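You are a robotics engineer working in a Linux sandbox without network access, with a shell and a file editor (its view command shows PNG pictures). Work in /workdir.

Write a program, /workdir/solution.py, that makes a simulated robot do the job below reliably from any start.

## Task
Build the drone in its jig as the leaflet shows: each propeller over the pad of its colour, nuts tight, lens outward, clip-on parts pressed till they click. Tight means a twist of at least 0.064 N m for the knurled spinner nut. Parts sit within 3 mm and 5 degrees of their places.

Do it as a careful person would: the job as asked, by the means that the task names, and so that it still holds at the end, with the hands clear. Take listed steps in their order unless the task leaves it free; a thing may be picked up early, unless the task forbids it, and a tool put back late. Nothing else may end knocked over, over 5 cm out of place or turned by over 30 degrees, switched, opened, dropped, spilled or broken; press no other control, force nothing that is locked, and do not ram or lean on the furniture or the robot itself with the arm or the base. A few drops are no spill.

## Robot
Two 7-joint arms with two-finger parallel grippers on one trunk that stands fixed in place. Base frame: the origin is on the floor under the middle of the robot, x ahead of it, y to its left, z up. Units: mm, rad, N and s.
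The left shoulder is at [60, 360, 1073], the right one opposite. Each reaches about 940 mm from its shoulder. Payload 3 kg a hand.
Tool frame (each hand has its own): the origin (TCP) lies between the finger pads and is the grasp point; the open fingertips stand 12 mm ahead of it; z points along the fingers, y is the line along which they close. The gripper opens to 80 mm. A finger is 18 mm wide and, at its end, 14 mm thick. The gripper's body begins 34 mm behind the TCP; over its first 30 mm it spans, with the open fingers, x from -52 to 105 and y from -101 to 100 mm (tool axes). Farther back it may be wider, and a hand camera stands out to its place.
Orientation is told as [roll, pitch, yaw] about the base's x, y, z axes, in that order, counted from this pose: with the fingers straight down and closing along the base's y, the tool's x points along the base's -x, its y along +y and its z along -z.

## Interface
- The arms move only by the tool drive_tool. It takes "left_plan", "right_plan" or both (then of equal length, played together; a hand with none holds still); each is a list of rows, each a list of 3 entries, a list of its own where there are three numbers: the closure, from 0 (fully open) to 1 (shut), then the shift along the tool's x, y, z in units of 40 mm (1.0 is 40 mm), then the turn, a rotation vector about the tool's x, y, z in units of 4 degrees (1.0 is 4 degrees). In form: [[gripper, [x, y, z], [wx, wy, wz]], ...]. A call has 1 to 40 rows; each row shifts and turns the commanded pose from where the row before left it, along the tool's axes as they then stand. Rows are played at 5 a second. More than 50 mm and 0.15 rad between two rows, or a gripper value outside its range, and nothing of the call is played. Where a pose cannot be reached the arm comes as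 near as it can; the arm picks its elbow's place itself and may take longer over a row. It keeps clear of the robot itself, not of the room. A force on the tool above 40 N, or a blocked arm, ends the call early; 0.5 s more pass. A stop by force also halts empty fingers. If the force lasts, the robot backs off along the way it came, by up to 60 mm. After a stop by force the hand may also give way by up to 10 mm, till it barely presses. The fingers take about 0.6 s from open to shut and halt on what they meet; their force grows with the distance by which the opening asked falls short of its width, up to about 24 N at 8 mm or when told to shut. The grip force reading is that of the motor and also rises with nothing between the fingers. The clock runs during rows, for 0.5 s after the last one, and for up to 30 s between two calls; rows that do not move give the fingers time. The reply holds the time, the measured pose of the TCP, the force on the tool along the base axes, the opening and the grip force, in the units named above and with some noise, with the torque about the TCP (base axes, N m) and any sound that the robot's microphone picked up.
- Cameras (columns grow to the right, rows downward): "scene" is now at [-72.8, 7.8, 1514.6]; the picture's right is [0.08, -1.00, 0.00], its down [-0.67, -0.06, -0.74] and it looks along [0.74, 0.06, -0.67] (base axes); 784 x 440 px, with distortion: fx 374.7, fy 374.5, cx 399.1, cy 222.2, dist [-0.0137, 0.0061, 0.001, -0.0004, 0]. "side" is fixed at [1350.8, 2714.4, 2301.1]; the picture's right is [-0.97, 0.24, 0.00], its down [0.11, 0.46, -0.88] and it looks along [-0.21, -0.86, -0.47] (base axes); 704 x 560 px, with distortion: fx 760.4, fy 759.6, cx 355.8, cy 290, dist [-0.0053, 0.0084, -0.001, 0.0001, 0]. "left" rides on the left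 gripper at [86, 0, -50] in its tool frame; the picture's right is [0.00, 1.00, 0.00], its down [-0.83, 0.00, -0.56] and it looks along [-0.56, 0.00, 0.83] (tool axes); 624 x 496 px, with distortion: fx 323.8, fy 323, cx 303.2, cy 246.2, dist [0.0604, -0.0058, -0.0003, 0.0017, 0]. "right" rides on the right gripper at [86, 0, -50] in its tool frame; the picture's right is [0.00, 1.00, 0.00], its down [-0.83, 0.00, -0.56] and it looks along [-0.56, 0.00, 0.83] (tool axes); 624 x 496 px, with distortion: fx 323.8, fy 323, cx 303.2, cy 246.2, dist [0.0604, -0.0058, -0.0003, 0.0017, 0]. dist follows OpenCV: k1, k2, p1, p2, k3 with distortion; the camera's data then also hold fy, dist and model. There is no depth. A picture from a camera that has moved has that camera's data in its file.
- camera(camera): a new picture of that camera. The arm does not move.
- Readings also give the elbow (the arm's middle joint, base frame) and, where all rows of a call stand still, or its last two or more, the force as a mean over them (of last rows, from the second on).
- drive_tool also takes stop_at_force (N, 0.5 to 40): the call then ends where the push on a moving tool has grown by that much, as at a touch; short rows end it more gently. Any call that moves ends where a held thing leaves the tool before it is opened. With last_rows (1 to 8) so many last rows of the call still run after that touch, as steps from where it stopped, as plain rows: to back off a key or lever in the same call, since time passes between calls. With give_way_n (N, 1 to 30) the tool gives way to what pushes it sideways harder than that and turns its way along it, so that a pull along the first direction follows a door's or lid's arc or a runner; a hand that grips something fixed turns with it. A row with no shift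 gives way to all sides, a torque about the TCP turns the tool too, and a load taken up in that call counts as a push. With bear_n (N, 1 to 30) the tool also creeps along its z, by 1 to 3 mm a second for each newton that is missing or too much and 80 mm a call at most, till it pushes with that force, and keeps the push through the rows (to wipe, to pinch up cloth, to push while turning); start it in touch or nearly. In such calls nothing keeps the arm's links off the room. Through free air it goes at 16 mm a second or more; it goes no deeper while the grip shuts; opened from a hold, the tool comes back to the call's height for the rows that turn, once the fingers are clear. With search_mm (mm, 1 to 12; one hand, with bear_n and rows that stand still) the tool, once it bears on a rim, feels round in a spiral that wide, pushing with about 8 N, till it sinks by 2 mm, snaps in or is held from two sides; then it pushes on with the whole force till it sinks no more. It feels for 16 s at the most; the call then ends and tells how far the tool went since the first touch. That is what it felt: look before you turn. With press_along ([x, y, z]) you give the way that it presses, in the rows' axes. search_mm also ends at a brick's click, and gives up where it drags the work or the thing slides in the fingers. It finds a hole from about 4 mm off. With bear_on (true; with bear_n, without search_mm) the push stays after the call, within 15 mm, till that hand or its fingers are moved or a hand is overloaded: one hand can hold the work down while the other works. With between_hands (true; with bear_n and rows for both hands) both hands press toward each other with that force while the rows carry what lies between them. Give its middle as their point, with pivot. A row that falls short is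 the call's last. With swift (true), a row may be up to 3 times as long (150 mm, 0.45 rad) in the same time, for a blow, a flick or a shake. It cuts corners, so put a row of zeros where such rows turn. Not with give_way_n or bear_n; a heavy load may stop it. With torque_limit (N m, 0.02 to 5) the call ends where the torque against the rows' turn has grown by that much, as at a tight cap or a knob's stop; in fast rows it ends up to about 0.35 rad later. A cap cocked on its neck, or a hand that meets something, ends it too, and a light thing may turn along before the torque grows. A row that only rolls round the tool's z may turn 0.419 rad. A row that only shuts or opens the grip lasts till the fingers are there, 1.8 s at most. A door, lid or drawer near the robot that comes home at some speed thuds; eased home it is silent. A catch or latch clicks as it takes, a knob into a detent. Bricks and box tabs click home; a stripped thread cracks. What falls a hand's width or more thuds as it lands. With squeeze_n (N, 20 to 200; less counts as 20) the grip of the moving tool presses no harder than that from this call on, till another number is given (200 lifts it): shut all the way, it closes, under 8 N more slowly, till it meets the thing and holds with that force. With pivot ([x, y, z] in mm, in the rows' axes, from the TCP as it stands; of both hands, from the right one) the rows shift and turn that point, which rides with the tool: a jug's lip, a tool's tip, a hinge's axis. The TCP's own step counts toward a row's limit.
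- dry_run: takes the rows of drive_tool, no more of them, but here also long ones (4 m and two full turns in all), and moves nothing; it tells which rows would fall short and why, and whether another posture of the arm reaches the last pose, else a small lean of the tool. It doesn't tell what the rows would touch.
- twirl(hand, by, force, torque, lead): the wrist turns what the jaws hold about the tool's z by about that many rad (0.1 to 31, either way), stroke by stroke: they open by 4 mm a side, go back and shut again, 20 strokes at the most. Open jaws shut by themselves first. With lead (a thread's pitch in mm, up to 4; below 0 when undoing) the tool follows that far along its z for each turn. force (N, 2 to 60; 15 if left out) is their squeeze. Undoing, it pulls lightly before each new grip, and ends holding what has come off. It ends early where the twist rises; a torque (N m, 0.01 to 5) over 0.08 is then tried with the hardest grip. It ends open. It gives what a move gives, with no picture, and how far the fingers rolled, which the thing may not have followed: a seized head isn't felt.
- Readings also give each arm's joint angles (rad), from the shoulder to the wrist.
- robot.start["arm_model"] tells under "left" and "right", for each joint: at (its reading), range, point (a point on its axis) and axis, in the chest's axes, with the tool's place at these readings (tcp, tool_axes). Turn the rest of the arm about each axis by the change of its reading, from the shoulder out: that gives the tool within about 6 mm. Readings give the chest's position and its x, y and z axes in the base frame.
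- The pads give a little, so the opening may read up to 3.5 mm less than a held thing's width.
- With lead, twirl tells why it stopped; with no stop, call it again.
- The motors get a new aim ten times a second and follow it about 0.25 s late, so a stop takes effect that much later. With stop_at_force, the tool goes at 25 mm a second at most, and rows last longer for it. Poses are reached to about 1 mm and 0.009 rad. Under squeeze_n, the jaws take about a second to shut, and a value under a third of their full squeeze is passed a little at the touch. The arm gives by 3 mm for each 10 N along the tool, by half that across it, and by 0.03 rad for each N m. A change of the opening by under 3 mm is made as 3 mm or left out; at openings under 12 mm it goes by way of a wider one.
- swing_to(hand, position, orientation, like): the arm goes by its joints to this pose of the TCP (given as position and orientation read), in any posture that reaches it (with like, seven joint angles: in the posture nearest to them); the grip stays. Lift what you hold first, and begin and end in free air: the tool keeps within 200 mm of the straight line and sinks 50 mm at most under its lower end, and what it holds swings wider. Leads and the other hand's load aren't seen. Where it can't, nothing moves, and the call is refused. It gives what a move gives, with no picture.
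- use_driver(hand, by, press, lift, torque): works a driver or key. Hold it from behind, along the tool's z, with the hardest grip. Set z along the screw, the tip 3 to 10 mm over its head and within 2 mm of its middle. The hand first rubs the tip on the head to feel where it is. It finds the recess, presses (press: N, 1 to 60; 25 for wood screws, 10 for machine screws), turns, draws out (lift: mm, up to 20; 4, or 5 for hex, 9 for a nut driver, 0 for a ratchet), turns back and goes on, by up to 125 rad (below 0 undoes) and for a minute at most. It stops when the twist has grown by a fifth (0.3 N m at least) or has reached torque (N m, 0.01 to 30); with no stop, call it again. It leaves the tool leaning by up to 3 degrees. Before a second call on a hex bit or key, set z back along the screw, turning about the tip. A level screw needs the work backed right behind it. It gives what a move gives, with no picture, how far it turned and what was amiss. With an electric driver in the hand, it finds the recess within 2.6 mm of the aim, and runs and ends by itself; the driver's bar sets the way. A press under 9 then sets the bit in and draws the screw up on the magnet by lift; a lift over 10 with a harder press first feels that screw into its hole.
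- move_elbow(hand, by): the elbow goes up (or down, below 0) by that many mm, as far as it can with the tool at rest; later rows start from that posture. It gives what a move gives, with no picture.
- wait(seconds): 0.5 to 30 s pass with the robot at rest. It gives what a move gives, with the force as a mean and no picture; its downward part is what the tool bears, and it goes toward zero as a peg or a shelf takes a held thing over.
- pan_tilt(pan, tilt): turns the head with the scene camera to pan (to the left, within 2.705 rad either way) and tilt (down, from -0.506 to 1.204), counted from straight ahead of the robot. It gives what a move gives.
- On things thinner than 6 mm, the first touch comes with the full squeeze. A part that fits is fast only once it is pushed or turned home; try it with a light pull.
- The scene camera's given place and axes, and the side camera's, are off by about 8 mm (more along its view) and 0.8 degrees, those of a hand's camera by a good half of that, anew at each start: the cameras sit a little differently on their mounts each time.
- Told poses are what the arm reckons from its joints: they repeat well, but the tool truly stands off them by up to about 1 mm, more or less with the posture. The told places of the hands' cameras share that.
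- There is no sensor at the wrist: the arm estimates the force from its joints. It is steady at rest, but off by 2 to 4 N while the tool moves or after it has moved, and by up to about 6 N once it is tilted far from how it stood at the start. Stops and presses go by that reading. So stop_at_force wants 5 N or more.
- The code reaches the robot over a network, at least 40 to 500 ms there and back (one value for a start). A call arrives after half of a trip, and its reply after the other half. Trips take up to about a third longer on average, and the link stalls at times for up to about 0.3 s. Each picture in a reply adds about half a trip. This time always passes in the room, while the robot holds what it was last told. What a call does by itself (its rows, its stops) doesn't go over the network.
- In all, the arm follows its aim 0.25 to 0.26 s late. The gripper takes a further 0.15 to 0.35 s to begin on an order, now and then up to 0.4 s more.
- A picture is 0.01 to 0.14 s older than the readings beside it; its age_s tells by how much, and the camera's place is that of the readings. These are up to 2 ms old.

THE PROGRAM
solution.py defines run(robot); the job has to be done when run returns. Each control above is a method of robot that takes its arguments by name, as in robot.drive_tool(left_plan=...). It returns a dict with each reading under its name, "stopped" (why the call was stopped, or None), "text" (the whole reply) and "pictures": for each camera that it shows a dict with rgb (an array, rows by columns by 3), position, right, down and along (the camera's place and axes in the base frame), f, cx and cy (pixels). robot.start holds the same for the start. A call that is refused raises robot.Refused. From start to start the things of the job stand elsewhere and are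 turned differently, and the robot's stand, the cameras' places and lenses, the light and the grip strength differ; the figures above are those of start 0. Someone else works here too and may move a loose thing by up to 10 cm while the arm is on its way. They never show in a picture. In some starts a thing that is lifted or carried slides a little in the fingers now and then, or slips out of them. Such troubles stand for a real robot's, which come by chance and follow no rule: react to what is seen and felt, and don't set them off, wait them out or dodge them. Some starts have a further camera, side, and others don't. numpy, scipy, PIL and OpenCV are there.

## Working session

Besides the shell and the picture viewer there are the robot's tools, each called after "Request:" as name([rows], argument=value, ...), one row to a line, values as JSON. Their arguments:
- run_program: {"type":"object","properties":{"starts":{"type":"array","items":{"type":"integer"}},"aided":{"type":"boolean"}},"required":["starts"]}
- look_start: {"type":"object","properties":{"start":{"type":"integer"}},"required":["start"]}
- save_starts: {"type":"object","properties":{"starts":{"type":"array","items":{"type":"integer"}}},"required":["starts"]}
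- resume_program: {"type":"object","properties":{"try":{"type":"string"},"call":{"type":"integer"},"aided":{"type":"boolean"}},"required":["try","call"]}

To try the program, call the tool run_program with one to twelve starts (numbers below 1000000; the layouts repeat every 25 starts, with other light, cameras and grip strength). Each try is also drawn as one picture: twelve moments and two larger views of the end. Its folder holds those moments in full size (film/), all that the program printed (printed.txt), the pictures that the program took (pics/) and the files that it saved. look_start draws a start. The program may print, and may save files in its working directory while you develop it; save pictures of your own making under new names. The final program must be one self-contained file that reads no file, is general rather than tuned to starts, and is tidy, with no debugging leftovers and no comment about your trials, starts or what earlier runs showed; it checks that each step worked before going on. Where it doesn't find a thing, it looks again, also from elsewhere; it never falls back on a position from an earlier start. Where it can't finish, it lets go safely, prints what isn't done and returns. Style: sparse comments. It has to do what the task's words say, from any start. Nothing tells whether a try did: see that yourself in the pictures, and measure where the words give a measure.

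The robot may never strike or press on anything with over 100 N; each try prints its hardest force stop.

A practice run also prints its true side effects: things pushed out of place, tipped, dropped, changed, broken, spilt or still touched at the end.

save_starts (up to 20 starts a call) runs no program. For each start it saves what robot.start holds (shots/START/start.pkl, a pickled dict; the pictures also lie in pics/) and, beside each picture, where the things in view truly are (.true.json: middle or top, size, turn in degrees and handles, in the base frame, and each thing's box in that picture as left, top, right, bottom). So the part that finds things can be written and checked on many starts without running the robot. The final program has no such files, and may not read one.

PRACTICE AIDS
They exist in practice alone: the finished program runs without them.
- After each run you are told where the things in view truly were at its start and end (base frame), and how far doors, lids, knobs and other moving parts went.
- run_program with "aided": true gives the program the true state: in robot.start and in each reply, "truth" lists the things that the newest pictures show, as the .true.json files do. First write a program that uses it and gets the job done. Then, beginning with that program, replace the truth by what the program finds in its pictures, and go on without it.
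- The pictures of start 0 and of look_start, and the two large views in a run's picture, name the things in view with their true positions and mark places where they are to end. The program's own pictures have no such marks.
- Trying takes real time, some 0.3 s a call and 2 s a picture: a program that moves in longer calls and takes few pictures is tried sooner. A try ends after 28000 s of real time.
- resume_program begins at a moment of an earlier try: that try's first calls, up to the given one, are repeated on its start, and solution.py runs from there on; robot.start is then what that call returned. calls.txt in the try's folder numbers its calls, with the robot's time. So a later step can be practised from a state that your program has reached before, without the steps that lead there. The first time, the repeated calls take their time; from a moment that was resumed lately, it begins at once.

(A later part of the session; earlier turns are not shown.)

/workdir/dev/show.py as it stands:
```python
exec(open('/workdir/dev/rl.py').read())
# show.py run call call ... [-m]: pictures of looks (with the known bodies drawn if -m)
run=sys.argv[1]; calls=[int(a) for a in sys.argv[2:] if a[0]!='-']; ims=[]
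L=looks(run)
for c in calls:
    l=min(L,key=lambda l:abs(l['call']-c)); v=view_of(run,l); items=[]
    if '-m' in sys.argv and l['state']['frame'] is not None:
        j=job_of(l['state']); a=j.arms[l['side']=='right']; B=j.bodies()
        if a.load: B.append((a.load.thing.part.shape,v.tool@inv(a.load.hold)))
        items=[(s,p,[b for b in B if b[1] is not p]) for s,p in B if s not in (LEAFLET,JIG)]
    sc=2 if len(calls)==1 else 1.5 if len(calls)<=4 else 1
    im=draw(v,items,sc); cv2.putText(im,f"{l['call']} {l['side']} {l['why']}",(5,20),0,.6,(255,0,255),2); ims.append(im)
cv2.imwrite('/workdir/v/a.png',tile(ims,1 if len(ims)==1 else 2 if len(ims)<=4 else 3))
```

Request:
run_program(starts=[0,1,2,3,4,5,6,7])

```text
start 0: the program ran to its end; ended at 1659 s after 944 calls; force stops 0; side effects: none; picture: runs/018_start0/film.png
truly, at the start (base frame, mm): motor middle [672.0, -139.0, 757.0], turned -83.0 degrees; propeller middle [626.0, 395.0, 760.0], turned -98.0 degrees; motor middle [680.0, -204.0, 757.0], turned -83.0 degrees; propeller middle [696.0, 386.0, 760.0], turned -98.0 degrees; motor middle [737.0, -132.0, 757.0], turned -83.0 degrees; propeller middle [765.0, 376.0, 760.0], turned -98.0 degrees; motor middle [745.0, -196.0, 757.0], turned -83.0 degrees; propeller middle [834.0, 367.0, 760.0], turned -98.0 degrees; power board middle [811.0, -123.0, 752.0], turned -83.0 degrees; flight board middle [820.0, -197.0, 752.0], turned -83.0 degrees; knurled spinner nut middle [613.0, 294.0, 758.0], turned -98.0 degrees; knurled spinner nut middle [682.0, 285.0, 758.0], turned -98.0 degrees; knurled spinner nut middle [751.0, 275.0, 758.0], turned -98.0 degrees; knurled spinner nut middle [821.0, 266.0, 758.0], turned -98.0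 degrees; nose camera middle [689.0, -273.0, 758.0], turned -83.0 degrees; canopy middle [896.0, -116.0, 767.0], turned -83.0 degrees
truly, at the end (base frame, mm): motor middle [854.0, 157.0, 791.0], turned -40.0 degrees; propeller middle [854.0, -32.0, 805.0], turned -88.0 degrees; motor middle [685.0, 157.0, 791.0], turned -34.0 degrees; propeller middle [685.0, -32.0, 805.0], turned -92.0 degrees; motor middle [854.0, -33.0, 791.0], turned -45.0 degrees; propeller middle [854.0, 157.0, 805.0], turned -88.0 degrees; motor middle [685.0, -32.0, 791.0], turned -64.0 degrees; propeller middle [685.0, 157.0, 805.0], turned -87.0 degrees; power board middle [754.0, 63.0, 786.0], turned -90.0 degrees; flight board middle [754.0, 63.0, 794.0], turned -90.0 degrees; knurled spinner nut middle [855.0, -32.0, 821.0], turned -137.0 degrees; knurled spinner nut middle [685.0, -32.0, 821.0], turned -147.0 degrees; knurled spinner nut middle [855.0, 158.0, 821.0], turned -138.0 degrees; knurled spinner nut middle [685.0, 158.0, 821.0], turned -167.0 degrees; nose camera middle [699.0, 63.0, 793.0], turned -90.0 degrees; canopy middle [754.0, 63.0, 802.0], turned -89.0 degrees
[628] the antenna does not go on.
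[688] the antenna does not go on.
[750] the antenna does not go on.
[813] the antenna does not go on.
[874] the antenna does not go on.
[934] the antenna does not go on.
[934] Not done: install antenna, install puck

start 1: the program ran to its end; ended at 1776 s after 764 calls; force stops 0; side effects: none; picture: runs/018_start1/film.png
truly, at the start (base frame, mm): motor middle [687.0, -115.0, 757.0], turned -92.0 degrees; propeller middle [601.0, 400.0, 760.0], turned -88.0 degrees; motor middle [685.0, -180.0, 757.0], turned -92.0 degrees; propeller middle [671.0, 402.0, 760.0], turned -88.0 degrees; motor middle [752.0, -117.0, 757.0], turned -92.0 degrees; propeller middle [741.0, 405.0, 760.0], turned -88.0 degrees; motor middle [750.0, -182.0, 757.0], turned -92.0 degrees; propeller middle [811.0, 407.0, 760.0], turned -88.0 degrees; power board middle [827.0, -119.0, 752.0], turned -92.0 degrees; flight board middle [825.0, -194.0, 752.0], turned -92.0 degrees; knurled spinner nut middle [605.0, 298.0, 758.0], turned -88.0 degrees; knurled spinner nut middle [675.0, 300.0, 758.0], turned -88.0 degrees; knurled spinner nut middle [745.0, 303.0, 758.0], turned -88.0 degrees; knurled spinner nut middle [815.0, 305.0, 758.0], turned -88.0 degrees; nose camera middle [684.0, -250.0, 758.0], turned -92.0 degrees; canopy middle [912.0, -124.0, 767.0], turned -92.0 degrees
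truly, at the end (base frame, mm): motor middle [854.0, 157.0, 791.0], turned -129.0 degrees; propeller middle [685.0, 158.0, 805.0], turned 91.0 degrees; motor middle [685.0, 158.0, 791.0], turned -32.0 degrees; propeller middle [685.0, -32.0, 805.0], turned -92.0 degrees; motor middle [685.0, -32.0, 791.0], turned -82.0 degrees; propeller middle [854.0, 157.0, 805.0], turned 91.0 degrees; motor middle [854.0, -33.0, 791.0], turned -28.0 degrees; propeller middle [854.0, -32.0, 805.0], turned 93.0 degrees; knurled spinner nut middle [855.0, -32.0, 821.0], turned -128.0 degrees; knurled spinner nut middle [685.0, 158.0, 821.0], turned -109.0 degrees; knurled spinner nut middle [685.0, -32.0, 821.0], turned -119.0 degrees; knurled spinner nut middle [855.0, 158.0, 821.0], turned -137.0 degrees; nose camera middle [699.0, 63.0, 793.0], turned -90.0 degrees; canopy middle [754.0, 63.0, 802.0], turned -90.0 degrees; flight battery middle [820.0, 63.0, 796.0], turned -90.0 degrees; position puck middle [763.0, -254.0, 754.0], turned -92.0 degrees
[618] the antenna does not go on.
[642] the right arm fell 56 mm short.
[668] the right arm fell 62 mm short.
[700] the right arm fell 84 mm short.
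[726] the right arm fell 58 mm short.
[751] the right arm fell 86 mm short.
[751] Not done: install antenna, install puck

start 2: the program ran to its end; ended at 593 s after 353 calls; force stops 0; side effects: none; picture: runs/018_start2/film.png
truly, at the start (base frame, mm): motor middle [634.0, -124.0, 757.0], turned -91.0 degrees; propeller middle [660.0, 403.0, 760.0], turned -92.0 degrees; motor middle [633.0, -189.0, 757.0], turned -91.0 degrees; propeller middle [730.0, 401.0, 760.0], turned -92.0 degrees; motor middle [699.0, -125.0, 757.0], turned -91.0 degrees; propeller middle [800.0, 399.0, 760.0], turned -92.0 degrees; motor middle [698.0, -190.0, 757.0], turned -91.0 degrees; propeller middle [870.0, 397.0, 760.0], turned -92.0 degrees; power board middle [774.0, -126.0, 752.0], turned -91.0 degrees; flight board middle [772.0, -201.0, 752.0], turned -91.0 degrees; knurled spinner nut middle [656.0, 301.0, 758.0], turned -92.0 degrees; knurled spinner nut middle [726.0, 299.0, 758.0], turned -92.0 degrees; knurled spinner nut middle [796.0, 297.0, 758.0], turned -92.0 degrees; knurled spinner nut middle [866.0, 295.0, 758.0], turned -92.0 degrees; nose camera middle [632.0, -259.0, 758.0], turned -91.0 degrees; canopy middle [859.0, -130.0, 767.0], turned -91.0 degrees
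truly, at the end (base frame, mm): motor middle [686.0, -33.0, 791.0], turned -80.0 degrees; propeller middle [855.0, -33.0, 805.0], turned 150.0 degrees; motor middle [855.0, 158.0, 791.0], turned -51.0 degrees; propeller middle [686.0, -33.0, 805.0], turned -110.0 degrees; motor middle [685.0, 157.0, 791.0], turned -62.0 degrees; propeller middle [854.0, 158.0, 805.0], turned 150.0 degrees; motor middle [855.0, -33.0, 791.0], turned -41.0 degrees; propeller middle [685.0, 157.0, 805.0], turned -40.0 degrees; knurled spinner nut middle [656.0, 301.0, 758.0], turned -92.0 degrees; knurled spinner nut middle [726.0, 299.0, 758.0], turned -92.0 degrees; knurled spinner nut middle [796.0, 297.0, 758.0], turned -92.0 degrees; knurled spinner nut middle [866.0, 295.0, 758.0], turned -92.0 degrees; nose camera middle [699.0, 62.0, 793.0], turned -90.0 degrees; canopy middle [754.0, 62.0, 802.0], turned -90.0 degrees; flight battery middle [820.0, 62.0, 796.0], turned -90.0 degrees; position puck middle [711.0, -262.0, 754.0], turned -91.0 degrees
[305] the nut is not where it was.
[319] the nut is not where it was.
[333] the nut is not where it was.
[339] the nut is not where it was.
[345] the nut is not where it was.
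[351] the nut is not where it was.
[351] Not done: install far left nut, install far right nut, install near right nut, install near left nut, tighten far left nut, tighten far right nut, tighten near right nut, tighten near left nut, install antenna, install puck

start 3: the program ran to its end; ended at 653 s after 437 calls; force stops 0; side effects: none; picture: runs/018_start3/film.png
truly, at the start (base frame, mm): motor middle [657.0, -111.0, 757.0], turned -94.0 degrees; propeller middle [639.0, 359.0, 760.0], turned -81.0 degrees; motor middle [652.0, -176.0, 757.0], turned -94.0 degrees; propeller middle [708.0, 370.0, 760.0], turned -81.0 degrees; motor middle [722.0, -116.0, 757.0], turned -94.0 degrees; propeller middle [777.0, 381.0, 760.0], turned -81.0 degrees; motor middle [717.0, -180.0, 757.0], turned -94.0 degrees; propeller middle [846.0, 392.0, 760.0], turned -81.0 degrees; power board middle [796.0, -121.0, 752.0], turned -94.0 degrees; flight board middle [791.0, -196.0, 752.0], turned -94.0 degrees; knurled spinner nut middle [655.0, 258.0, 758.0], turned -81.0 degrees; knurled spinner nut middle [724.0, 269.0, 758.0], turned -81.0 degrees; knurled spinner nut middle [793.0, 280.0, 758.0], turned -81.0 degrees; knurled spinner nut middle [863.0, 291.0, 758.0], turned -81.0 degrees; nose camera middle [647.0, -245.0, 758.0], turned -94.0 degrees; canopy middle [881.0, -130.0, 767.0], turned -94.0 degrees
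truly, at the end (base frame, mm): motor middle [685.0, 157.0, 791.0], turned -122.0 degrees; propeller middle [854.0, -33.0, 805.0], turned 151.0 degrees; motor middle [685.0, -33.0, 791.0], turned -91.0 degrees; propeller middle [685.0, -33.0, 805.0], turned -120.0 degrees; motor middle [854.0, 157.0, 791.0], turned -76.0 degrees; propeller middle [855.0, 157.0, 805.0], turned 161.0 degrees; motor middle [855.0, -33.0, 791.0], turned -44.0 degrees; propeller middle [684.0, 157.0, 805.0], turned 170.0 degrees; knurled spinner nut middle [855.0, -32.0, 826.0], turned -10.0 degrees; knurled spinner nut middle [716.0, 238.0, 750.0], turned 105.0 degrees; knurled spinner nut middle [685.0, -33.0, 826.0], turned -145.0 degrees; knurled spinner nut middle [854.0, 158.0, 826.0], turned -121.0 degrees; nose camera middle [699.0, 62.0, 793.0], turned -90.0 degrees; canopy middle [754.0, 62.0, 802.0], turned -89.0 degrees; flight battery middle [819.0, 63.0, 797.0], turned -90.0 degrees; position puck middle [726.0, -253.0, 754.0], turned -94.0 degrees
[368] the left arm was stopped: stopped in row 13 (left hand): the held thing left the tool; the commanded pose is now the measured one.
[387] the nut is not where it was.
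[399] the nut is not where it was.
[411] the nut is not where it was.
[423] the nut is not where it was.
[435] the nut is not where it was.
[435] Not done: install near left nut, tighten far left nut, tighten far right nut, tighten near right nut, tighten near left nut, install antenna, install puck

start 4: the program ran to its end; ended at 990 s after 536 calls; force stops 0; side effects: none; picture: runs/018_start4/film.png
truly, at the start (base frame, mm): motor middle [598.0, -158.0, 757.0], turned -90.0 degrees; propeller middle [610.0, 333.0, 760.0], turned -87.0 degrees; motor middle [598.0, -223.0, 757.0], turned -90.0 degrees; propeller middle [680.0, 336.0, 760.0], turned -87.0 degrees; motor middle [663.0, -158.0, 757.0], turned -90.0 degrees; propeller middle [749.0, 340.0, 760.0], turned -87.0 degrees; motor middle [663.0, -223.0, 757.0], turned -90.0 degrees; propeller middle [819.0, 344.0, 760.0], turned -87.0 degrees; power board middle [738.0, -158.0, 752.0], turned -90.0 degrees; flight board middle [738.0, -233.0, 752.0], turned -90.0 degrees; knurled spinner nut middle [615.0, 231.0, 758.0], turned -87.0 degrees; knurled spinner nut middle [685.0, 235.0, 758.0], turned -87.0 degrees; knurled spinner nut middle [755.0, 238.0, 758.0], turned -87.0 degrees; knurled spinner nut middle [825.0, 242.0, 758.0], turned -87.0 degrees; nose camera middle [598.0, -293.0, 758.0], turned -90.0 degrees; canopy middle [823.0, -161.0, 767.0], turned -90.0 degrees
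truly, at the end (base frame, mm): motor middle [685.0, -32.0, 791.0], turned -78.0 degrees; propeller middle [855.0, -32.0, 805.0], turned 150.0 degrees; motor middle [855.0, 156.0, 791.0], turned -61.0 degrees; propeller middle [684.0, -32.0, 805.0], turned -89.0 degrees; motor middle [685.0, 157.0, 791.0], turned -57.0 degrees; propeller middle [855.0, 157.0, 805.0], turned -95.0 degrees; motor middle [854.0, -33.0, 791.0], turned -41.0 degrees; propeller middle [685.0, 157.0, 805.0], turned 159.0 degrees; power board middle [754.0, 62.0, 786.0], turned -90.0 degrees; flight board middle [754.0, 62.0, 794.0], turned -90.0 degrees; knurled spinner nut middle [855.0, 157.0, 823.0], turned 121.0 degrees; knurled spinner nut middle [855.0, -33.0, 826.0], turned -15.0 degrees; knurled spinner nut middle [685.0, -33.0, 826.0], turned 177.0 degrees; knurled spinner nut middle [685.0, 157.0, 826.0], turned -176.0 degrees; nose camera middle [699.0, 62.0, 793.0], turned -90.0 degrees; canopy middle [754.0, 62.0, 802.0], turned -90.0 degrees
[419] the far left nut is not on its seat.
[452] the nut is not where it was.
[470] the nut is not where it was.
[482] the nut is not where it was.
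[494] the nut is not where it was.
[534] the nut is not where it was.
[534] Not done: tighten far left nut, tighten far right nut, tighten near right nut, tighten near left nut, install antenna, install puck

start 5: the program ran to its end; ended at 1031 s after 520 calls; force stops 0; side effects: none; picture: runs/018_start5/film.png
truly, at the start (base frame, mm): motor middle [651.0, -131.0, 757.0], turned -96.0 degrees; propeller middle [637.0, 399.0, 760.0], turned -102.0 degrees; motor middle [644.0, -196.0, 757.0], turned -96.0 degrees; propeller middle [706.0, 384.0, 760.0], turned -102.0 degrees; motor middle [715.0, -139.0, 757.0], turned -96.0 degrees; propeller middle [774.0, 369.0, 760.0], turned -102.0 degrees; motor middle [708.0, -203.0, 757.0], turned -96.0 degrees; propeller middle [842.0, 354.0, 760.0], turned -102.0 degrees; power board middle [790.0, -147.0, 752.0], turned -96.0 degrees; flight board middle [782.0, -221.0, 752.0], turned -96.0 degrees; knurled spinner nut middle [615.0, 300.0, 758.0], turned -102.0 degrees; knurled spinner nut middle [684.0, 284.0, 758.0], turned -102.0 degrees; knurled spinner nut middle [752.0, 269.0, 758.0], turned -102.0 degrees; knurled spinner nut middle [821.0, 254.0, 758.0], turned -102.0 degrees; nose camera middle [636.0, -266.0, 758.0], turned -96.0 degrees; canopy middle [874.0, -159.0, 767.0], turned -96.0 degrees
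truly, at the end (base frame, mm): motor middle [685.0, -33.0, 791.0], turned -95.0 degrees; propeller middle [855.0, -32.0, 805.0], turned 148.0 degrees; propeller middle [686.0, -33.0, 805.0], turned -88.0 degrees; motor middle [855.0, -32.0, 791.0], turned -47.0 degrees; propeller middle [855.0, 157.0, 805.0], turned -174.0 degrees; motor middle [685.0, 157.0, 791.0], turned -46.0 degrees; propeller middle [685.0, 157.0, 805.0], turned 150.0 degrees; knurled spinner nut middle [610.0, 62.0, 752.0], turned -157.0 degrees; knurled spinner nut middle [855.0, 157.0, 826.0], turned -163.0 degrees; knurled spinner nut middle [752.0, 270.0, 758.0], turned -103.0 degrees; knurled spinner nut middle [820.0, 254.0, 758.0], turned -102.0 degrees; nose camera middle [699.0, 62.0, 793.0], turned -90.0 degrees; canopy middle [754.0, 62.0, 802.0], turned -90.0 degrees; flight battery middle [820.0, 62.0, 796.0], turned -90.0 degrees; position puck middle [715.0, -276.0, 754.0], turned -96.0 degrees; tail aerial middle [773.0, -199.0, 781.0], turned -72.0 degrees
[116] the right arm was stopped: stopped in row 9 (right hand): the held thing left the tool; the commanded pose is now the measured one.
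[380] the far right nut does not go on.
[412] the nut is not where it was.
[424] the nut is not where it was.
[464] the nut is not where it was.
[503] the nut is not where it was.
[518] the nut is not where it was.
[518] Not done: install far right nut, install near right nut, install near left nut, tighten far left nut, tighten far right nut, tighten near right nut, tighten near left nut, install antenna, install puck

start 6: the program ran to its end; ended at 1045 s after 550 calls; force stops 0; side effects: none; picture: runs/018_start6/film.png
truly, at the start (base frame, mm): motor middle [593.0, -99.0, 757.0], turned -91.0 degrees; propeller middle [684.0, 405.0, 760.0], turned -93.0 degrees; motor middle [592.0, -164.0, 757.0], turned -91.0 degrees; propeller middle [754.0, 401.0, 760.0], turned -93.0 degrees; motor middle [658.0, -99.0, 757.0], turned -91.0 degrees; propeller middle [824.0, 398.0, 760.0], turned -93.0 degrees; motor middle [657.0, -164.0, 757.0], turned -91.0 degrees; propeller middle [894.0, 394.0, 760.0], turned -93.0 degrees; power board middle [733.0, -100.0, 752.0], turned -91.0 degrees; flight board middle [732.0, -175.0, 752.0], turned -91.0 degrees; knurled spinner nut middle [679.0, 303.0, 758.0], turned -93.0 degrees; knurled spinner nut middle [749.0, 299.0, 758.0], turned -93.0 degrees; knurled spinner nut middle [819.0, 296.0, 758.0], turned -93.0 degrees; knurled spinner nut middle [889.0, 292.0, 758.0], turned -93.0 degrees; nose camera middle [591.0, -234.0, 758.0], turned -91.0 degrees; canopy middle [818.0, -104.0, 767.0], turned -91.0 degrees
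truly, at the end (base frame, mm): motor middle [856.0, -32.0, 791.0], turned -40.0 degrees; motor middle [856.0, 158.0, 791.0], turned -60.0 degrees; propeller middle [754.0, 401.0, 760.0], turned -93.0 degrees; motor middle [686.0, -32.0, 791.0], turned -94.0 degrees; propeller middle [824.0, 398.0, 760.0], turned -93.0 degrees; motor middle [693.0, -220.0, 761.0], turned 109.0 degrees; propeller middle [894.0, 394.0, 760.0], turned -93.0 degrees; knurled spinner nut middle [819.0, 296.0, 758.0], turned -93.0 degrees; knurled spinner nut middle [889.0, 292.0, 758.0], turned -93.0 degrees; nose camera middle [700.0, 63.0, 793.0], turned -90.0 degrees; canopy middle [754.0, 63.0, 802.0], turned -90.0 degrees; flight battery middle [820.0, 63.0, 797.0], turned 90.0 degrees; position puck middle [671.0, -236.0, 754.0], turned -91.0 degrees; tail aerial middle [791.0, -244.0, 781.0], turned -91.0 degrees; green patch lead middle [678.0, 572.0, 745.0]; yellow patch lead middle [758.0, 573.0, 745.0]
[133] the left arm was stopped: stopped in row 4 (left hand): the held thing left the tool; the commanded pose is now the measured one.
[263] the right arm was stopped: stopped in row 6 (right hand): the held thing left the tool; the commanded pose is now the measured one.
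[338] the motor is not where it was.
[374] no motor is to be seen.
[417] no motor is to be seen.
[461] no motor is to be seen.
[505] no motor is to be seen.
[549] no motor is to be seen.
[549] Not done: install near left motor, install far left propeller, install far right propeller, install near right propeller, install near left propeller, install far left nut, install far right nut, install near right nut, install near left nut, tighten far left nut, tighten far right nut, tighten near right nut, tighten near left nut, install antenna, install puck

start 7: the program ran to its end; ended at 1954 s after 947 calls; force stops 0; side effects: none; picture: runs/018_start7/film.png
truly, at the start (base frame, mm): motor middle [610.0, -148.0, 757.0], turned -88.0 degrees; propeller middle [643.0, 334.0, 760.0], turned -87.0 degrees; motor middle [613.0, -213.0, 757.0], turned -88.0 degrees; propeller middle [712.0, 337.0, 760.0], turned -87.0 degrees; motor middle [675.0, -145.0, 757.0], turned -88.0 degrees; propeller middle [782.0, 340.0, 760.0], turned -87.0 degrees; motor middle [678.0, -210.0, 757.0], turned -88.0 degrees; propeller middle [852.0, 343.0, 760.0], turned -87.0 degrees; power board middle [750.0, -142.0, 752.0], turned -88.0 degrees; flight board middle [753.0, -217.0, 752.0], turned -88.0 degrees; knurled spinner nut middle [647.0, 232.0, 758.0], turned -87.0 degrees; knurled spinner nut middle [717.0, 235.0, 758.0], turned -87.0 degrees; knurled spinner nut middle [787.0, 238.0, 758.0], turned -87.0 degrees; knurled spinner nut middle [857.0, 241.0, 758.0], turned -87.0 degrees; nose camera middle [616.0, -283.0, 758.0], turned -88.0 degrees; canopy middle [835.0, -141.0, 767.0], turned -88.0 degrees
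truly, at the end (base frame, mm): motor middle [686.0, -32.0, 791.0], turned -79.0 degrees; propeller middle [854.0, -33.0, 805.0], turned 89.0 degrees; motor middle [855.0, 157.0, 791.0], turned -57.0 degrees; propeller middle [686.0, -32.0, 805.0], turned -93.0 degrees; motor middle [854.0, -33.0, 791.0], turned -14.0 degrees; propeller middle [855.0, 157.0, 805.0], turned -91.0 degrees; motor middle [686.0, 158.0, 791.0], turned -29.0 degrees; propeller middle [686.0, 158.0, 805.0], turned 87.0 degrees; knurled spinner nut middle [685.0, -32.0, 821.0], turned 122.0 degrees; knurled spinner nut middle [685.0, 158.0, 821.0], turned 13.0 degrees; nose camera middle [699.0, 63.0, 793.0], turned -90.0 degrees; canopy middle [754.0, 63.0, 802.0], turned -90.0 degrees; flight battery middle [820.0, 62.0, 796.0], turned -90.0 degrees; position puck middle [696.0, -281.0, 754.0], turned -88.0 degrees; tail aerial middle [610.0, 62.0, 775.0], turned -103.0 degrees; yellow patch lead middle [598.0, 573.0, 745.0]
[284] the left arm was stopped: stopped in row 3 (left hand): the held thing left the tool; the commanded pose is now the measured one.
[627] the antenna does not go on.
[690] the antenna does not go on.
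[751] the antenna does not go on.
[813] the antenna does not go on.
[876] the antenna does not go on.
[936] the antenna does not go on.
[936] Not done: install antenna, install puck
```

```bash
cd /workdir && for k in 0 1 7; do echo start $k; sed -n '/install antenna/,$p' runs/018_start$k/log.txt | cut -c1-170 | head -24; done; tail -3 runs/018_start0/log.txt | cut -c1-100
```

```text
start 0
[ 575   1261] == install antenna real 2988 cpu 52
[ 575   1261]  take antenna left cost 10.4 w15.8 [610.85  62.17 743.98] az20 t27 W515 b23 r-78 s61 -> az-20 t27 W692 b29 r-180 s0
[ 582   1275]   took w 15.2 grip 23.3
[ 584   1279]   load [ 0.48 -0.08  0.65 -0.36 -0.94 -0.01] [0.74, 0.79]
[ 584   1279]   frame [770.5   61.94 781.43] -0.25 [0.73, 0.73]
[ 584   1279]   sight [ 0.62 -0.62 21.6  -0.43 -1.15  0.2 ] F [0.7 0.7 0.7] w 15.2
[ 588   1283]   lower False off [ 1.15 -0.35  3.91] F [0.9 0.1 2.4]
[ 589   1283]   load [ 0.31  0.   -0.1   0.09  0.1  -0.01] [0.72, 0.72]
[ 589   1283]   frame [770.75  62.11 781.17] -0.24 [0.71, 0.71]
[ 589   1283]   sight [ 1.08 -1.5   3.73  0.52  1.   -0.26] F [0.9 0.1 2.4] w 15.2
[ 592   1287]   load [ 0.58 -0.13  0.68 -0.39 -1.01  0.01] [0.73, 0.77]
[ 592   1287]   frame [770.46  61.8  781.25] -0.16 [0.75, 0.75]
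[ 592   1287]   sight [ 0.18 -0.71 21.03 -0.42 -1.11  0.27] F [-0.1 -0.6  1. ] w 15.2
[ 596   1291]   lower False off [ 0.5  -0.79  4.12] F [0.3 0.3 2.1]
[ 597   1291]   load [ 0.62 -0.03 -0.11  0.04 -0.18 -0.02] [0.74, 0.74]
[ 597   1291]   frame [770.3   61.84 781.25] -0.27 [0.69, 0.69]
[ 597   1291]   sight [ 0.22 -0.87  3.73  0.42  0.85  0.13] F [0.3 0.3 2.1] w 15.2
[ 600   1294]   load [ 1.04 -0.21  0.88 -0.44 -1.3   0.01] [0.74, 0.81]
[ 600   1294]   frame [770.61  61.73 781.47] -0.18 [0.74, 0.73]
[ 600   1294]   sight [ 0.74 -0.36 21.74 -0.48 -0.97  0.23] F [ 0.8 -0.2  0.6] w 15.2
[ 604   1299]   lower False off [ 0.11 -0.42  4.29] F [ 0.2 -0.2  2.1]
[ 605   1299]   load [ 0.52 -0.   -0.1   0.06 -0.08 -0.02] [0.71, 0.71]
[ 605   1299]   frame [770.69  61.9  781.34] -0.31 [0.69, 0.68]
[ 605   1299]   sight [ 1.3  -0.35  3.85  0.29  1.31 -0.19] F [ 0.2 -0.2  2.1] w 15.2
start 1
[ 565   1440] == install antenna real 3301 cpu 53
[ 565   1440]  take antenna left cost 10.1 w15.8 [611.17  63.88 745.17] az30 t27 W522 b28 r-72 s55 -> az-20 t27 W690 b29 r-180 s0
[ 572   1456]   took w 15.2 grip 28.8
[ 574   1460]   load [ 0.62 -0.03  0.26  0.09 -0.12  0.  ] [0.77, 0.83]
[ 574   1460]   frame [769.82  63.57 779.73] -0.3 [0.69, 0.69]
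[ 574   1460]   sight [ 1.21 -0.15 20.07  0.16 -0.25  0.25] F [-2.   1.4 -1.7] w 15.2
[ 578   1465]   lower False off [ 0.83 -0.62  5.45] F [-0.6 -0.2  0.2]
[ 579   1465]   load [ 0.96 -0.18  0.07 -0.16 -0.74 -0.  ] [0.68, 0.68]
[ 579   1465]   frame [769.46  63.69 779.44] -0.21 [0.67, 0.68]
[ 579   1465]   sight [ 1.45 -2.6   5.08 -0.37 -0.59 -0.17] F [-0.6 -0.2  0.2] w 15.2
[ 582   1469]   load [ 0.91 -0.14 -0.   -0.08 -0.55 -0.03] [0.71, 0.73]
[ 582   1469]   frame [769.19  63.78 779.55] -0.07 [0.71, 0.7]
[ 582   1469]   sight [-0.75 -0.27 19.87 -0.23  0.24 -0.11] F [ 0.1  1.8 -1.2] w 15.2
[ 586   1474]   lower False off [ 0.69 -0.24  5.36] F [-0.3  0.6 -0.6]
[ 587   1474]   load [ 1.66 -0.55  0.24 -0.43 -1.34 -0.01] [0.7, 0.7]
[ 587   1474]   frame [769.19  63.76 779.39] -0.03 [0.66, 0.65]
[ 587   1474]   sight [ 1.42 -0.4   6.01 -0.42 -1.02  0.18] F [-0.3  0.6 -0.6] w 15.2
[ 590   1478]   load [ 1.51 -0.45 -0.13 -0.24 -0.78 -0.02] [0.73, 0.78]
[ 590   1478]   frame [769.39  63.73 779.41] 0.02 [0.7, 0.7]
[ 590   1478]   sight [ 0.3   0.17 18.88  0.19  0.41 -0.01] F [-0.7  0.6  0.1] w 15.2
[ 594   1484]   lower False off [ 0.03 -0.29  5.38] F [-0.3  0.5  1. ]
[ 595   1484]   load [ 1.67 -0.56  0.27 -0.41 -1.33  0.01] [0.68, 0.68]
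[ 595   1484]   frame [769.25  63.95 779.3 ] 0.03 [0.65, 0.65]
[ 595   1484]   sight [ 1.83 -0.56  6.08 -0.38 -0.47 -0.  ] F [-0.3  0.5  1. ] w 15.2
start 7
[ 576   1468] == install antenna real 3304 cpu 52
[ 576   1468]  take antenna left cost 10.3 w15.8 [611.47  62.67 744.7 ] az20 t27 W515 b23 r-78 s61 -> az-20 t27 W692 b29 r-180 s0
[ 583   1484]   took w 14.9 grip 27.6
[ 585   1488]   load [ 0.85 -0.5   0.22 -0.47 -0.78 -0.  ] [0.76, 0.76]
[ 585   1488]   frame [770.58  62.34 781.48] -0.36 [0.7, 0.69]
[ 585   1488]   sight [ 0.44 -0.38 20.3  -0.5  -0.88  0.24] F [ 0.6  0.9 -0.1] w 14.9
[ 589   1494]   lower False off [ 0.79 -0.08  4.24] F [-0.9  2.1  1.8]
[ 590   1494]   load [ 1.57 -0.6   0.25 -0.6  -1.45  0.01] [0.77, 0.77]
[ 590   1494]   frame [770.71  62.29 781.6 ] -0.35 [0.62, 0.62]
[ 590   1494]   sight [ 0.96 -2.46  4.81 -0.14 -0.51 -0.21] F [-0.9  2.1  1.8] w 14.9
[ 593   1498]   load [ 1.54 -0.57  0.26 -0.56 -1.4   0.02] [0.77, 0.77]
[ 593   1498]   frame [770.79  62.21 781.43] -0.33 [0.66, 0.66]
[ 593   1498]   sight [ 0.03 -0.21 20.16 -0.18  0.06  0.09] F [0.7 1.5 1.6] w 14.9
[ 597   1504]   lower False off [ 0.21 -0.67  4.43] F [0.5 0.5 0.7]
[ 598   1504]   load [ 1.73 -0.69  0.26 -0.66 -1.63  0.01] [0.69, 0.69]
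[ 598   1504]   frame [770.48  62.08 781.57] -0.35 [0.63, 0.63]
[ 598   1504]   sight [ 0.56 -0.61  4.56  0.11 -0.31 -0.  ] F [0.5 0.5 0.7] w 14.9
[ 601   1508]   load [ 1.81 -0.7   0.35 -0.66 -1.63  0.01] [0.73, 0.73]
[ 601   1508]   frame [770.63  62.33 781.73] -0.41 [0.66, 0.65]
[ 601   1508]   sight [ 0.48  0.39 19.99  0.11 -0.31  0.01] F [0.7 1.3 1.3] w 14.9
[ 604   1512]   lower False off [ 0.91  0.22 10.42] F [-0.9  0.6  3. ]
[ 605   1512]   load [ 1.43 -0.56  0.24 -0.57 -1.34  0.02] [0.73, 0.72]
[ 605   1512]   frame [770.94  62.51 781.6 ] -0.4 [0.64, 0.64]
[ 605   1512]   sight [ 2.01  0.54 10.77  0.09  0.44  0.06] F [-0.9  0.6  3. ] w 14.9
[ 939   1651]   lower True off [-0.09 -0.39  0.98] F [0.  1.2 4.1]
[ 943   1654]   follow antenna [609.83  61.68 744.06] [ 5.3   1.41  0.03  0.    0.   -0.05] 0.45 
[ 944   1659] end real 4033 cpu 71
```

```bash
cd /workdir && python3 dev/show.py 018_start7 579 585 590 605 -m
```

```text
(no output)
```

View /workdir/v/a.png

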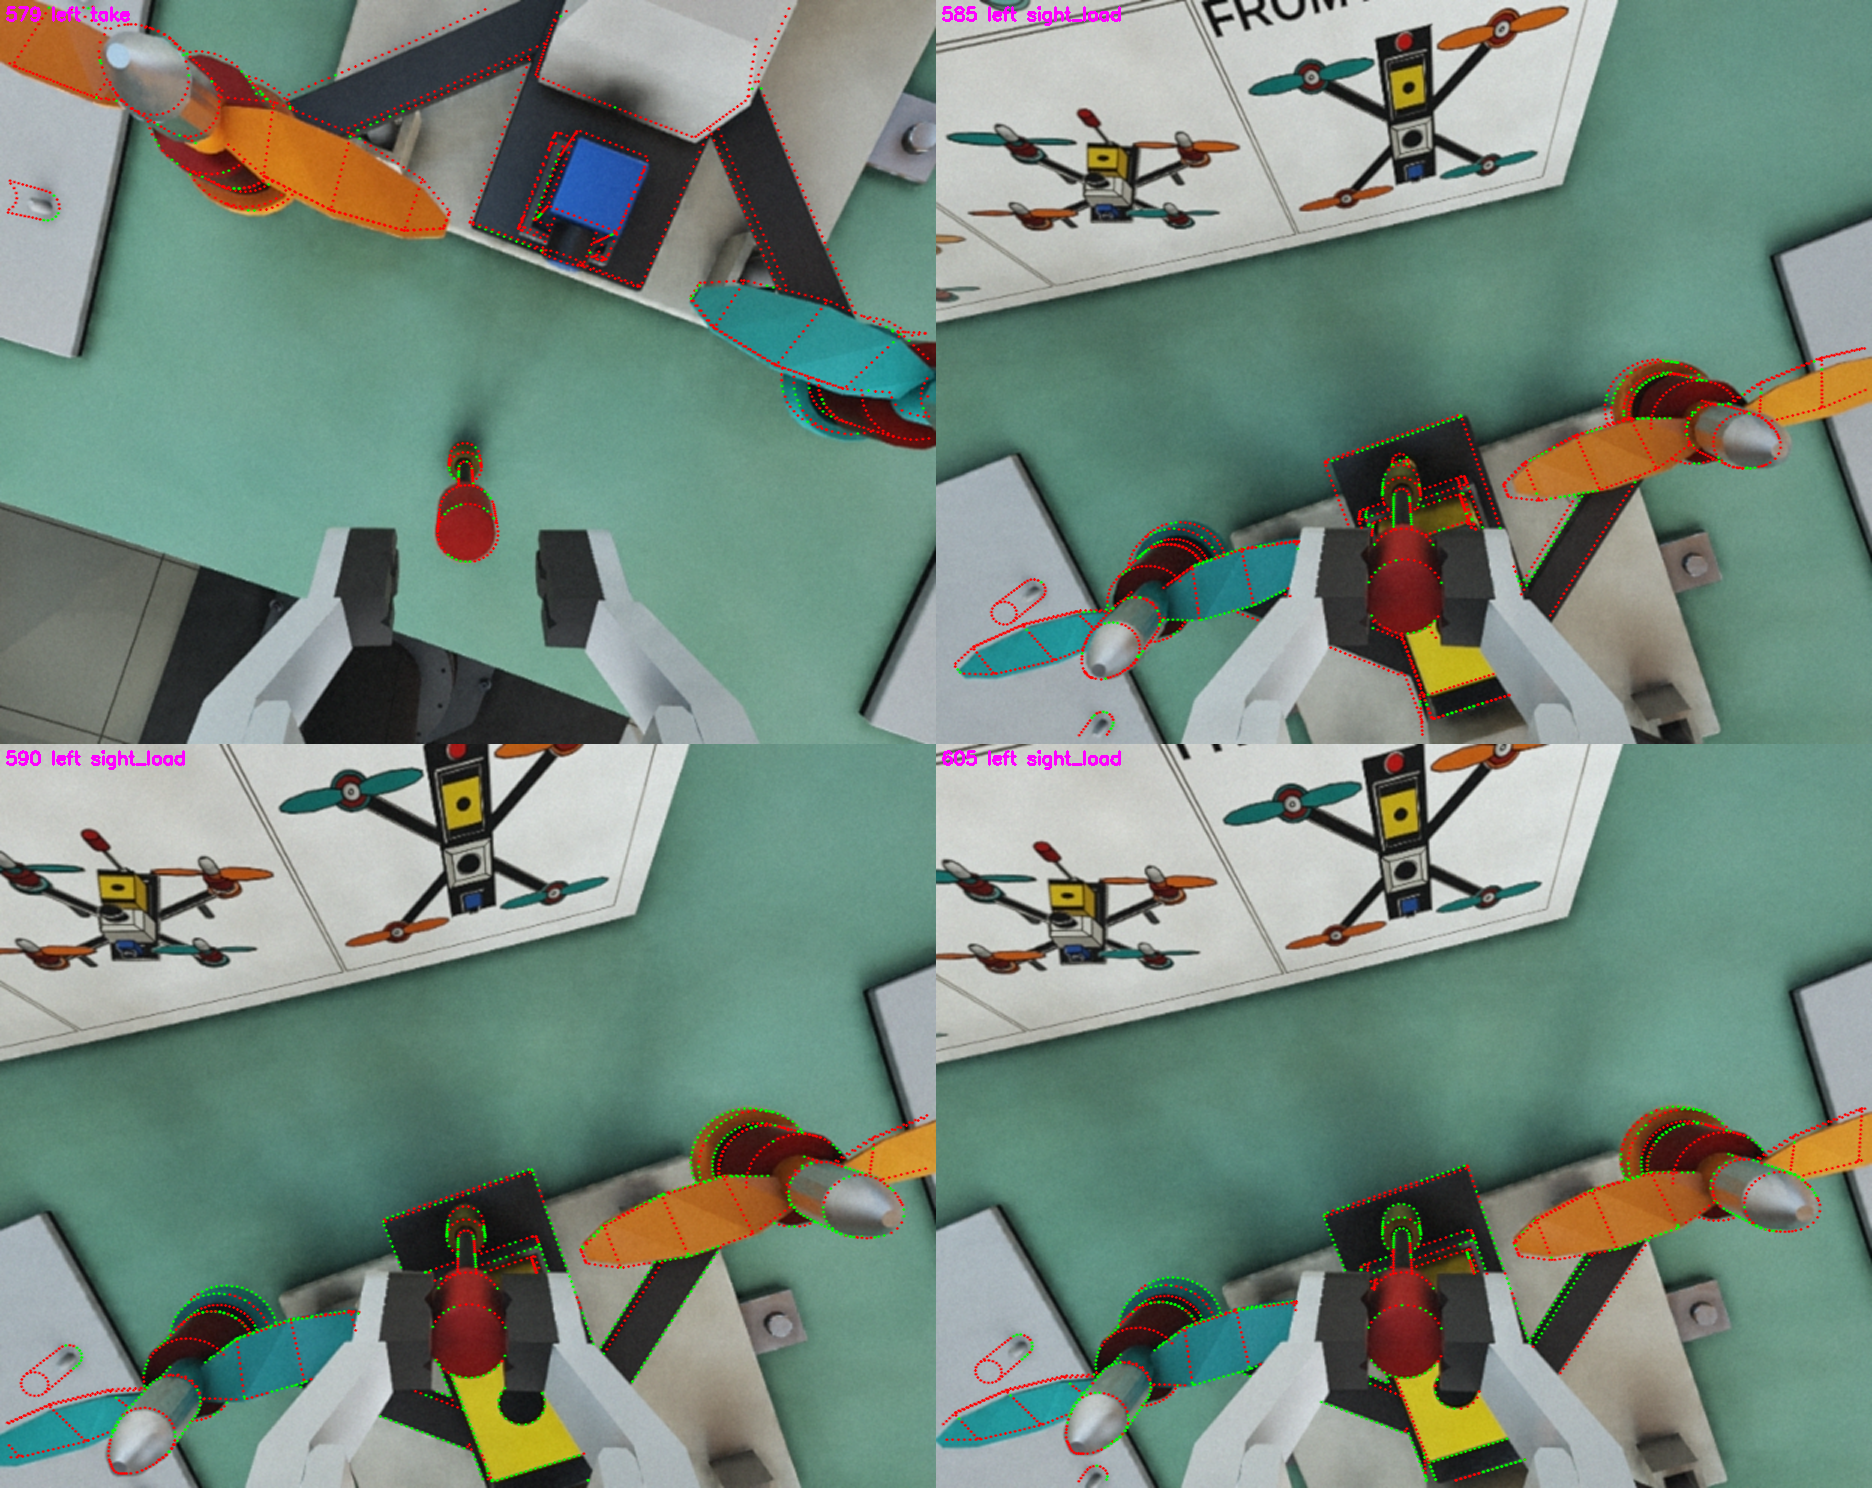

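```bash
cd /workdir && for k in 2 4 5; do echo start $k; sed -n '/install far left nut/,$p' runs/018_start$k/log.txt | grep -v "  frame\|RECOVER\|missing {'" | cut -c1-150 | head -46; done
```

```text
start 2
[ 302    506] == install far left nut real 589 cpu 30
[ 302    506]  take nut left cost 9.9 w15.7 [795.9  296.58 747.94] az-20 t15 W615 b23 r-203 s10 -> az-10 t15 W683 b41 r-174 s2
[ 305    514]   follow nut [866.41 296.45 747.9 ] [-1.91 -5.1  -0.01  0.    0.   -0.01] 0.22 
[ 305    514]   follow nut [795.9  296.58 747.94] [ 5.05  0.51 -0.02  0.   -0.   -0.03] 0.12 GONE
[ 305    514] PRINT the nut is not where it was.
[ 316    532]   enlist [('nut', 0.33)] missing {}
[ 316    532]  take nut left cost 9.6 w15.7 [871.6  395.21 748.22] az10 t15 W686 b36 r-170 s3 -> az-10 t15 W683 b41 r-174 s2
[ 319    537]   follow nut [864.51 291.35 747.89] [ 1.99  3.4   0.08  0.   -0.   -0.01] 0.36 
[ 319    537]   follow nut [871.6  395.21 748.22] [ 4.39 -0.71 -0.03  0.    0.    0.  ] 0.06 GONE
[ 319    537] PRINT the nut is not where it was.
[ 330    554]   enlist [('nut', 0.35)] missing {}
[ 330    554]  take nut left cost 9.7 w15.7 [799.85 397.57 748.24] az20 t15 W618 b24 r-153 s11 -> az-10 t15 W683 b41 r-174 s2
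[ 333    559]   follow nut [799.85 397.57 748.24] [ 2.92  2.66 -0.01 -0.    0.   -0.03] 0.1 GONE
[ 333    559] PRINT the nut is not where it was.
[ 336    564]   enlist [('nut', 0.41)] missing {}
[ 336    564]  take nut left cost 9.6 w15.7 [869.22 396.62 748.28] az10 t15 W684 b36 r-170 s3 -> az-10 t15 W683 b41 r-174 s2
[ 339    568]   follow nut [869.22 396.62 748.28] [ 4.83 -0.48  0.01  0.   -0.    0.  ] 0.06 GONE
[ 339    568] PRINT the nut is not where it was.
[ 342    573]   enlist [('nut', 0.47)] missing {}
[ 342    573]  take nut left cost 9.6 w15.7 [870.22 396.84 748.28] az10 t15 W685 b36 r-170 s3 -> az-10 t15 W683 b41 r-174 s2
[ 345    577]   follow nut [870.22 396.84 748.28] [ 3.22  0.42 -0.02 -0.    0.    0.01] 0.03 GONE
[ 345    577] PRINT the nut is not where it was.
[ 348    582]   enlist [('nut', 0.45)] missing {}
[ 348    582]  take nut left cost 9.6 w15.7 [870.73 396.71 748.34] az10 t15 W685 b36 r-170 s3 -> az-10 t15 W683 b41 r-174 s2
[ 351    586]   follow nut [870.73 396.71 748.34] [ 2.31  1.04 -0.04 -0.    0.    0.  ] 0.06 GONE
[ 351    586] PRINT the nut is not where it was.
[ 351    586] PRINT Not done: install far left nut, install far right nut, install near right nut, install near left nut, tighten far left nut, tighte
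[ 353    593] end real 667 cpu 36
start 4
[ 284    425] == install far left nut real 495 cpu 30
[ 284    425]  take nut left cost 11.9 w15.7 [614.86 230.7  748.04] az-90 t21 W498 b29 r60 s46 -> az-10 t21 W668 b30 r-173 s3
[ 288    436]   follow nut [614.86 230.7  748.04] [ 0.26  0.12  0.06 -0.    0.   -0.  ] 0.34 
[ 292    442]   took w 15.2 grip 31.1
[ 295    452]   load [ 0.17  0.01 -0.2   0.02  0.08  0.01] [0.72, 0.74]
[ 295    452]   sight [-0.02 -0.08 19.9  -0.1   0.01  0.14] F [0.7 0.4 0.5] w 15.2
[ 298    455]   lower True off [ 0.09 -0.09  2.4 ] F [-0.2  1.1  4.7]
[ 301    457]   gauge far left nut [  0.01   0.05   4.54   0.     0.   -10.03] 0.53
[ 301    457] == install far right nut real 537 cpu 31
[ 301    457]  take nut left cost 15.8 w15.7 [684.32 234.26 748.16] az-90 t37 W570 b46 r49 s56 -> az-20 t37 W702 b19 r-165 s11
[ 305    469]   follow nut [684.32 234.26 748.16] [-0.61 -2.63 -0.02  0.    0.    0.01] 0.19 
[ 305    469]   follow nut [754.36 238.07 748.04] [-3.94 -2.25 -0.01  0.   -0.    0.  ] 0.11 GONE
[ 309    475]   took w 15.2 grip 31.0
[ 312    485]   load [-2.17  0.86  0.45  0.07  0.17  0.01] [0.22, 0.88]
[ 312    485]   sight [-1.71  0.86 20.15  0.07  0.16  0.16] F [ 2.1  1.  -1.2] w 15.2
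[ 315    488]   lower True off [ 0.39 -0.06  2.36] F [0.7 1.  4.5]
[ 318    491]   gauge far right nut [  0.    -0.01   3.83   0.     0.   -19.96] 0.52
[ 318    491] == install near right nut real 583 cpu 32
[ 320    494]   enlist [('nut', 0.47)] missing {}
[ 320    494]  take nut left cost 8.6 w15.7 [753.76 238.5  747.74] az80 t0 W625 b42 r-90 s0 -> az-20 t0 W652 b52 r-168 s0
[ 323    500]   follow nut [753.76 238.5  747.74] [ 0.71 -0.37  0.05  0.   -0.   -0.05] 0.26 
[ 327    505]   took w 14.4 grip 31.1
[ 329    509]   load [-0.02 -0.01 -0.31  0.02  0.05 -0.  ] [0.79, 0.79]
[ 329    509]   sight [-0.9  -0.06 19.07  0.03 -0.25  0.07] F [-0.2 -0.8  1. ] w 14.4
[ 332    513]   lower True off [-0.06 -0.18  1.46] F [-0.3  0.5  2.4]
[ 335    515]   gauge near right nut [ -0.    -0.01   4.74   0.     0.   -19.98] 0.48
[ 335    515] == install near left nut real 620 cpu 33
[ 335    515]  take nut left cost 9.6 w15.7 [824.09 242.1  748.01] az80 t0 W693 b55 r-91 s0 -> az-10 t0 W570 b40 r-172 s0
[ 338    521]   follow nut [824.09 242.1  748.01] [ 0.46  0.55 -0.01  0.    0.   -0.06] 0.31 
[ 342    526]   took w 14.8 grip 30.7
[ 344    531]   load [-0.21 -0.01  0.23  0.02  0.13 -0.  ] [0.77, 0.77]
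[ 344    531]   sight [-0.54 -0.29 19.26  0.07  0.42  0.22] F [ 0.8 -0.4  0.4] w 14.8
[ 347    534]   lower True off [0.04 0.14 1.91] F [-0.6  2.1  5.5]
[ 350    536]   gauge near left nut [  0.     0.01   5.03   0.     0.   -10.  ] 0.57
[ 350    536] == tighten far left nut real 651 cpu 34
[ 350    536]   sweep 70.1 ('left', array([808.34, 175.43, 809.46]), 'az30 t15 W652 b39 r-123 s17', array([830.14, 113.54, 809.46]))
[ 357    550]   gauge far left propeller [ 0.08  0.01 -3.06  0.    0.   -3.46] 0.31
[ 357    550]   sweep 3.5 ('left', array([817.55, 122.82, 807.27]), 'az30 t15 W677 b45 r-120 s16', array([830.77, 113.64, 807.27]))
[ 364    561]   gauge far left propeller [ 0.09  0.   -2.65  0.    0.   -3.13] 0.32
[ 364    561]   sweep 3.1 ('left', array([817.84, 122.64, 807.78]), 'az30 t15 W678 b45 r-120 s16', array([830.84, 113.66, 807.78]))
[ 371    572]   gauge far left propeller [ 0.08  0.   -2.94  0.    0.   -3.05] 0.32
[ 371    572]   sweep 3.1 ('left', array([817.86, 122.49, 807.62]), 'az30 t15 W678 b45 r-120 s16', array([830.82, 113.57, 807.62]))
[ 378    583]   gauge far left propeller [ 0.09  0.   -2.69  0.    0.   -3.17] 0.32
[ 378    583]   strokes left 18 44.0 84.0 10
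[ 381    587]   gauge far left nut [ -0.     0.01   3.82   0.     0.   -10.07] 0.51
[ 383    589]   gauge far left nut [  0.03  -0.04   4.25   0.     0.   -10.08] 0.4
start 5
[ 311    570] == install far left nut real 653 cpu 31
[ 311    570]  take nut left cost 10.1 w15.7 [684.16 285.18 748.39] az50 t15 W534 b24 r-94 s33 -> az-10 t15 W685 b41 r-175 s2
[ 314    577]   follow nut [684.16 285.18 748.39] [ 0.37  0.74 -0.04 -0.   -0.    0.03] 0.18 
[ 318    585]   took w 14.6 grip 30.1
[ 320    588]   load [-0.91  0.12  0.11  0.06  0.3   0.01] [0.85, 0.89]
[ 320    588]   sight [-0.88 -0.1  20.31  0.21  0.21  0.03] F [ 0.3 -0.2  1.7] w 14.6
[ 323    594]   lower True off [0.33 0.25 2.17] F [0.  1.6 4.1]
[ 326    597]   gauge far left nut [ -0.     0.01   4.56   0.     0.   -10.  ] 0.47
[ 326    597] == install far right nut real 696 cpu 32
[ 326    597]  take nut right cost 14.4 w15.7 [616.49 299.3  748.44] az60 t32 W701 b21 r-203 s15 -> az40 t32 W689 b25 r-216 s23
[ 330    612]   follow nut [616.49 299.3  748.44] [-1.48  1.52  0.   -0.    0.   -0.22] 0.41 
[ 334    619]   took w 14.6 grip 29.8
[ 336    624]   load [-0.34 -0.18  0.17  0.19 -0.22 -0.01] [0.89, 0.89]
[ 336    624]   sight [-0.11 -0.63 20.11 -0.02 -0.12 -0.  ] F [-0.6 -2.1 -1.4] w 14.3
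[ 339    629]   lower True off [0.3  0.   3.37] F [-2.5 -2.6  3.2]
[ 340    629]   load [-0.46 -0.19 -0.04  0.03  0.   -0.01] [0.9, 0.9]
[ 340    629]   sight [-0.07 -0.23  5.29 -0.17  0.24 -0.06] F [-2.5 -2.6  3.2] w 14.3
[ 343    634]   load [-0.35 -0.17 -0.02 -0.12  0.15  0.01] [0.93, 0.92]
[ 343    634]   sight [-0.01  0.45 19.45 -0.33  0.39 -0.03] F [-0.6 -3.  -1. ] w 14.3
[ 347    640]   lower False off [0.4  0.19 3.69] F [-0.7 -3.1 -0.7]
[ 348    640]   load [-0.61 -0.27 -0.18 -0.22  0.31 -0.01] [0.92, 0.92]
[ 348    640]   sight [ 0.03  0.63  6.31  0.16  0.22 -0.07] F [-0.7 -3.1 -0.7] w 14.3
[ 351    645]   load [-0.47 -0.21 -0.09 -0.24  0.3   0.  ] [0.93, 0.92]
[ 351    645]   sight [ 0.21  0.11 19.91  0.03  0.12  0.1 ] F [-1.1 -2.  -0.8] w 14.3
[ 354    650]   lower True off [0.37 0.3  3.15] F [-2.5 -3.3  2.7]
[ 355    650]   load [-0.62 -0.3  -0.04 -0.26  0.34 -0.01] [0.85, 0.85]
[ 355    650]   sight [2.09 0.55 6.16 0.13 0.03 0.15] F [-2.5 -3.3  2.7] w 14.3
[ 358    655]   load [-0.5  -0.28 -0.07 -0.22  0.26 -0.  ] [0.9, 0.9]
[ 358    655]   sight [ 0.34  0.01 19.95  0.06  0.08 -0.25] F [ 0.5 -2.6 -2. ] w 14.3
[ 362    662]   lower False off [ 1.06 -0.14  4.98] F [-0.8 -2.6 -1.4]
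[ 363    662]   load [-0.33 -0.2   0.2  -0.17  0.2   0.01] [0.84, 0.85]
[ 363    662]   sight [-0.99  0.31  8.13  0.15 -0.33  0.27] F [-0.8 -2.6 -1.4] w 14.6
[ 366    666]   load [-0.34 -0.19  0.16 -0.12  0.15  0.01] [0.86, 0.84]
[ 366    666]   sight [-0.39 -0.28 19.06  0.12 -0.06 -0.01] F [-0.2 -1.9  0. ] w 14.3
[ 370    673]   lower False off [ 0.82 -0.7   3.74] F [ 0.7 -3.   1.3]
[ 371    673]   load [-0.56 -0.27 -0.08 -0.12  0.17 -0.03] [0.92, 0.92]
[ 371    673]   sight [ 0.59  0.72  6.42 -0.25 -0.05 -0.  ] F [ 0.7 -3.   1.3] w 14.3
[ 374    678]   load [-0.4  -0.2  -0.02 -0.12  0.13  0.  ] [0.93, 0.93]
[ 374    678]   sight [ 0.11  0.1  19.85  0.16 -0.05 -0.09] F [-0.7 -1.9 -1.5] w 14.3
[ 378    684]   lower False off [0.73 0.36 6.16] F [-0.7 -2.2  1.4]
[ 379    684]   load [-0.42 -0.22 -0.02 -0.08  0.09  0.  ] [0.84, 0.84]
[ 379    684]   sight [ 1.26 -0.97  9.26  0.38 -0.31 -0.08] F [-0.7 -2.2  1.4] w 14.3
[ 380    686] PRINT the far right nut does not go on.
[ 383    692]   load [-1.68  0.08 -0.12  0.   -1.03 -0.01] [0.28, 0.67]
[ 386    697]   lower True off [ 0.21 -0.13  0.4 ] F [ 0.2 -3.2 -0.3]
[ 390    702]   follow nut [610.3   61.92 743.84] [-0.84 -0.76 -0.01 -0.    0.    0.  ] 0.09 GONE
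```

```bash
cd /workdir && python3 dev/show.py 018_start2 305 311 319 333 -m
```

```text
(no output)
```

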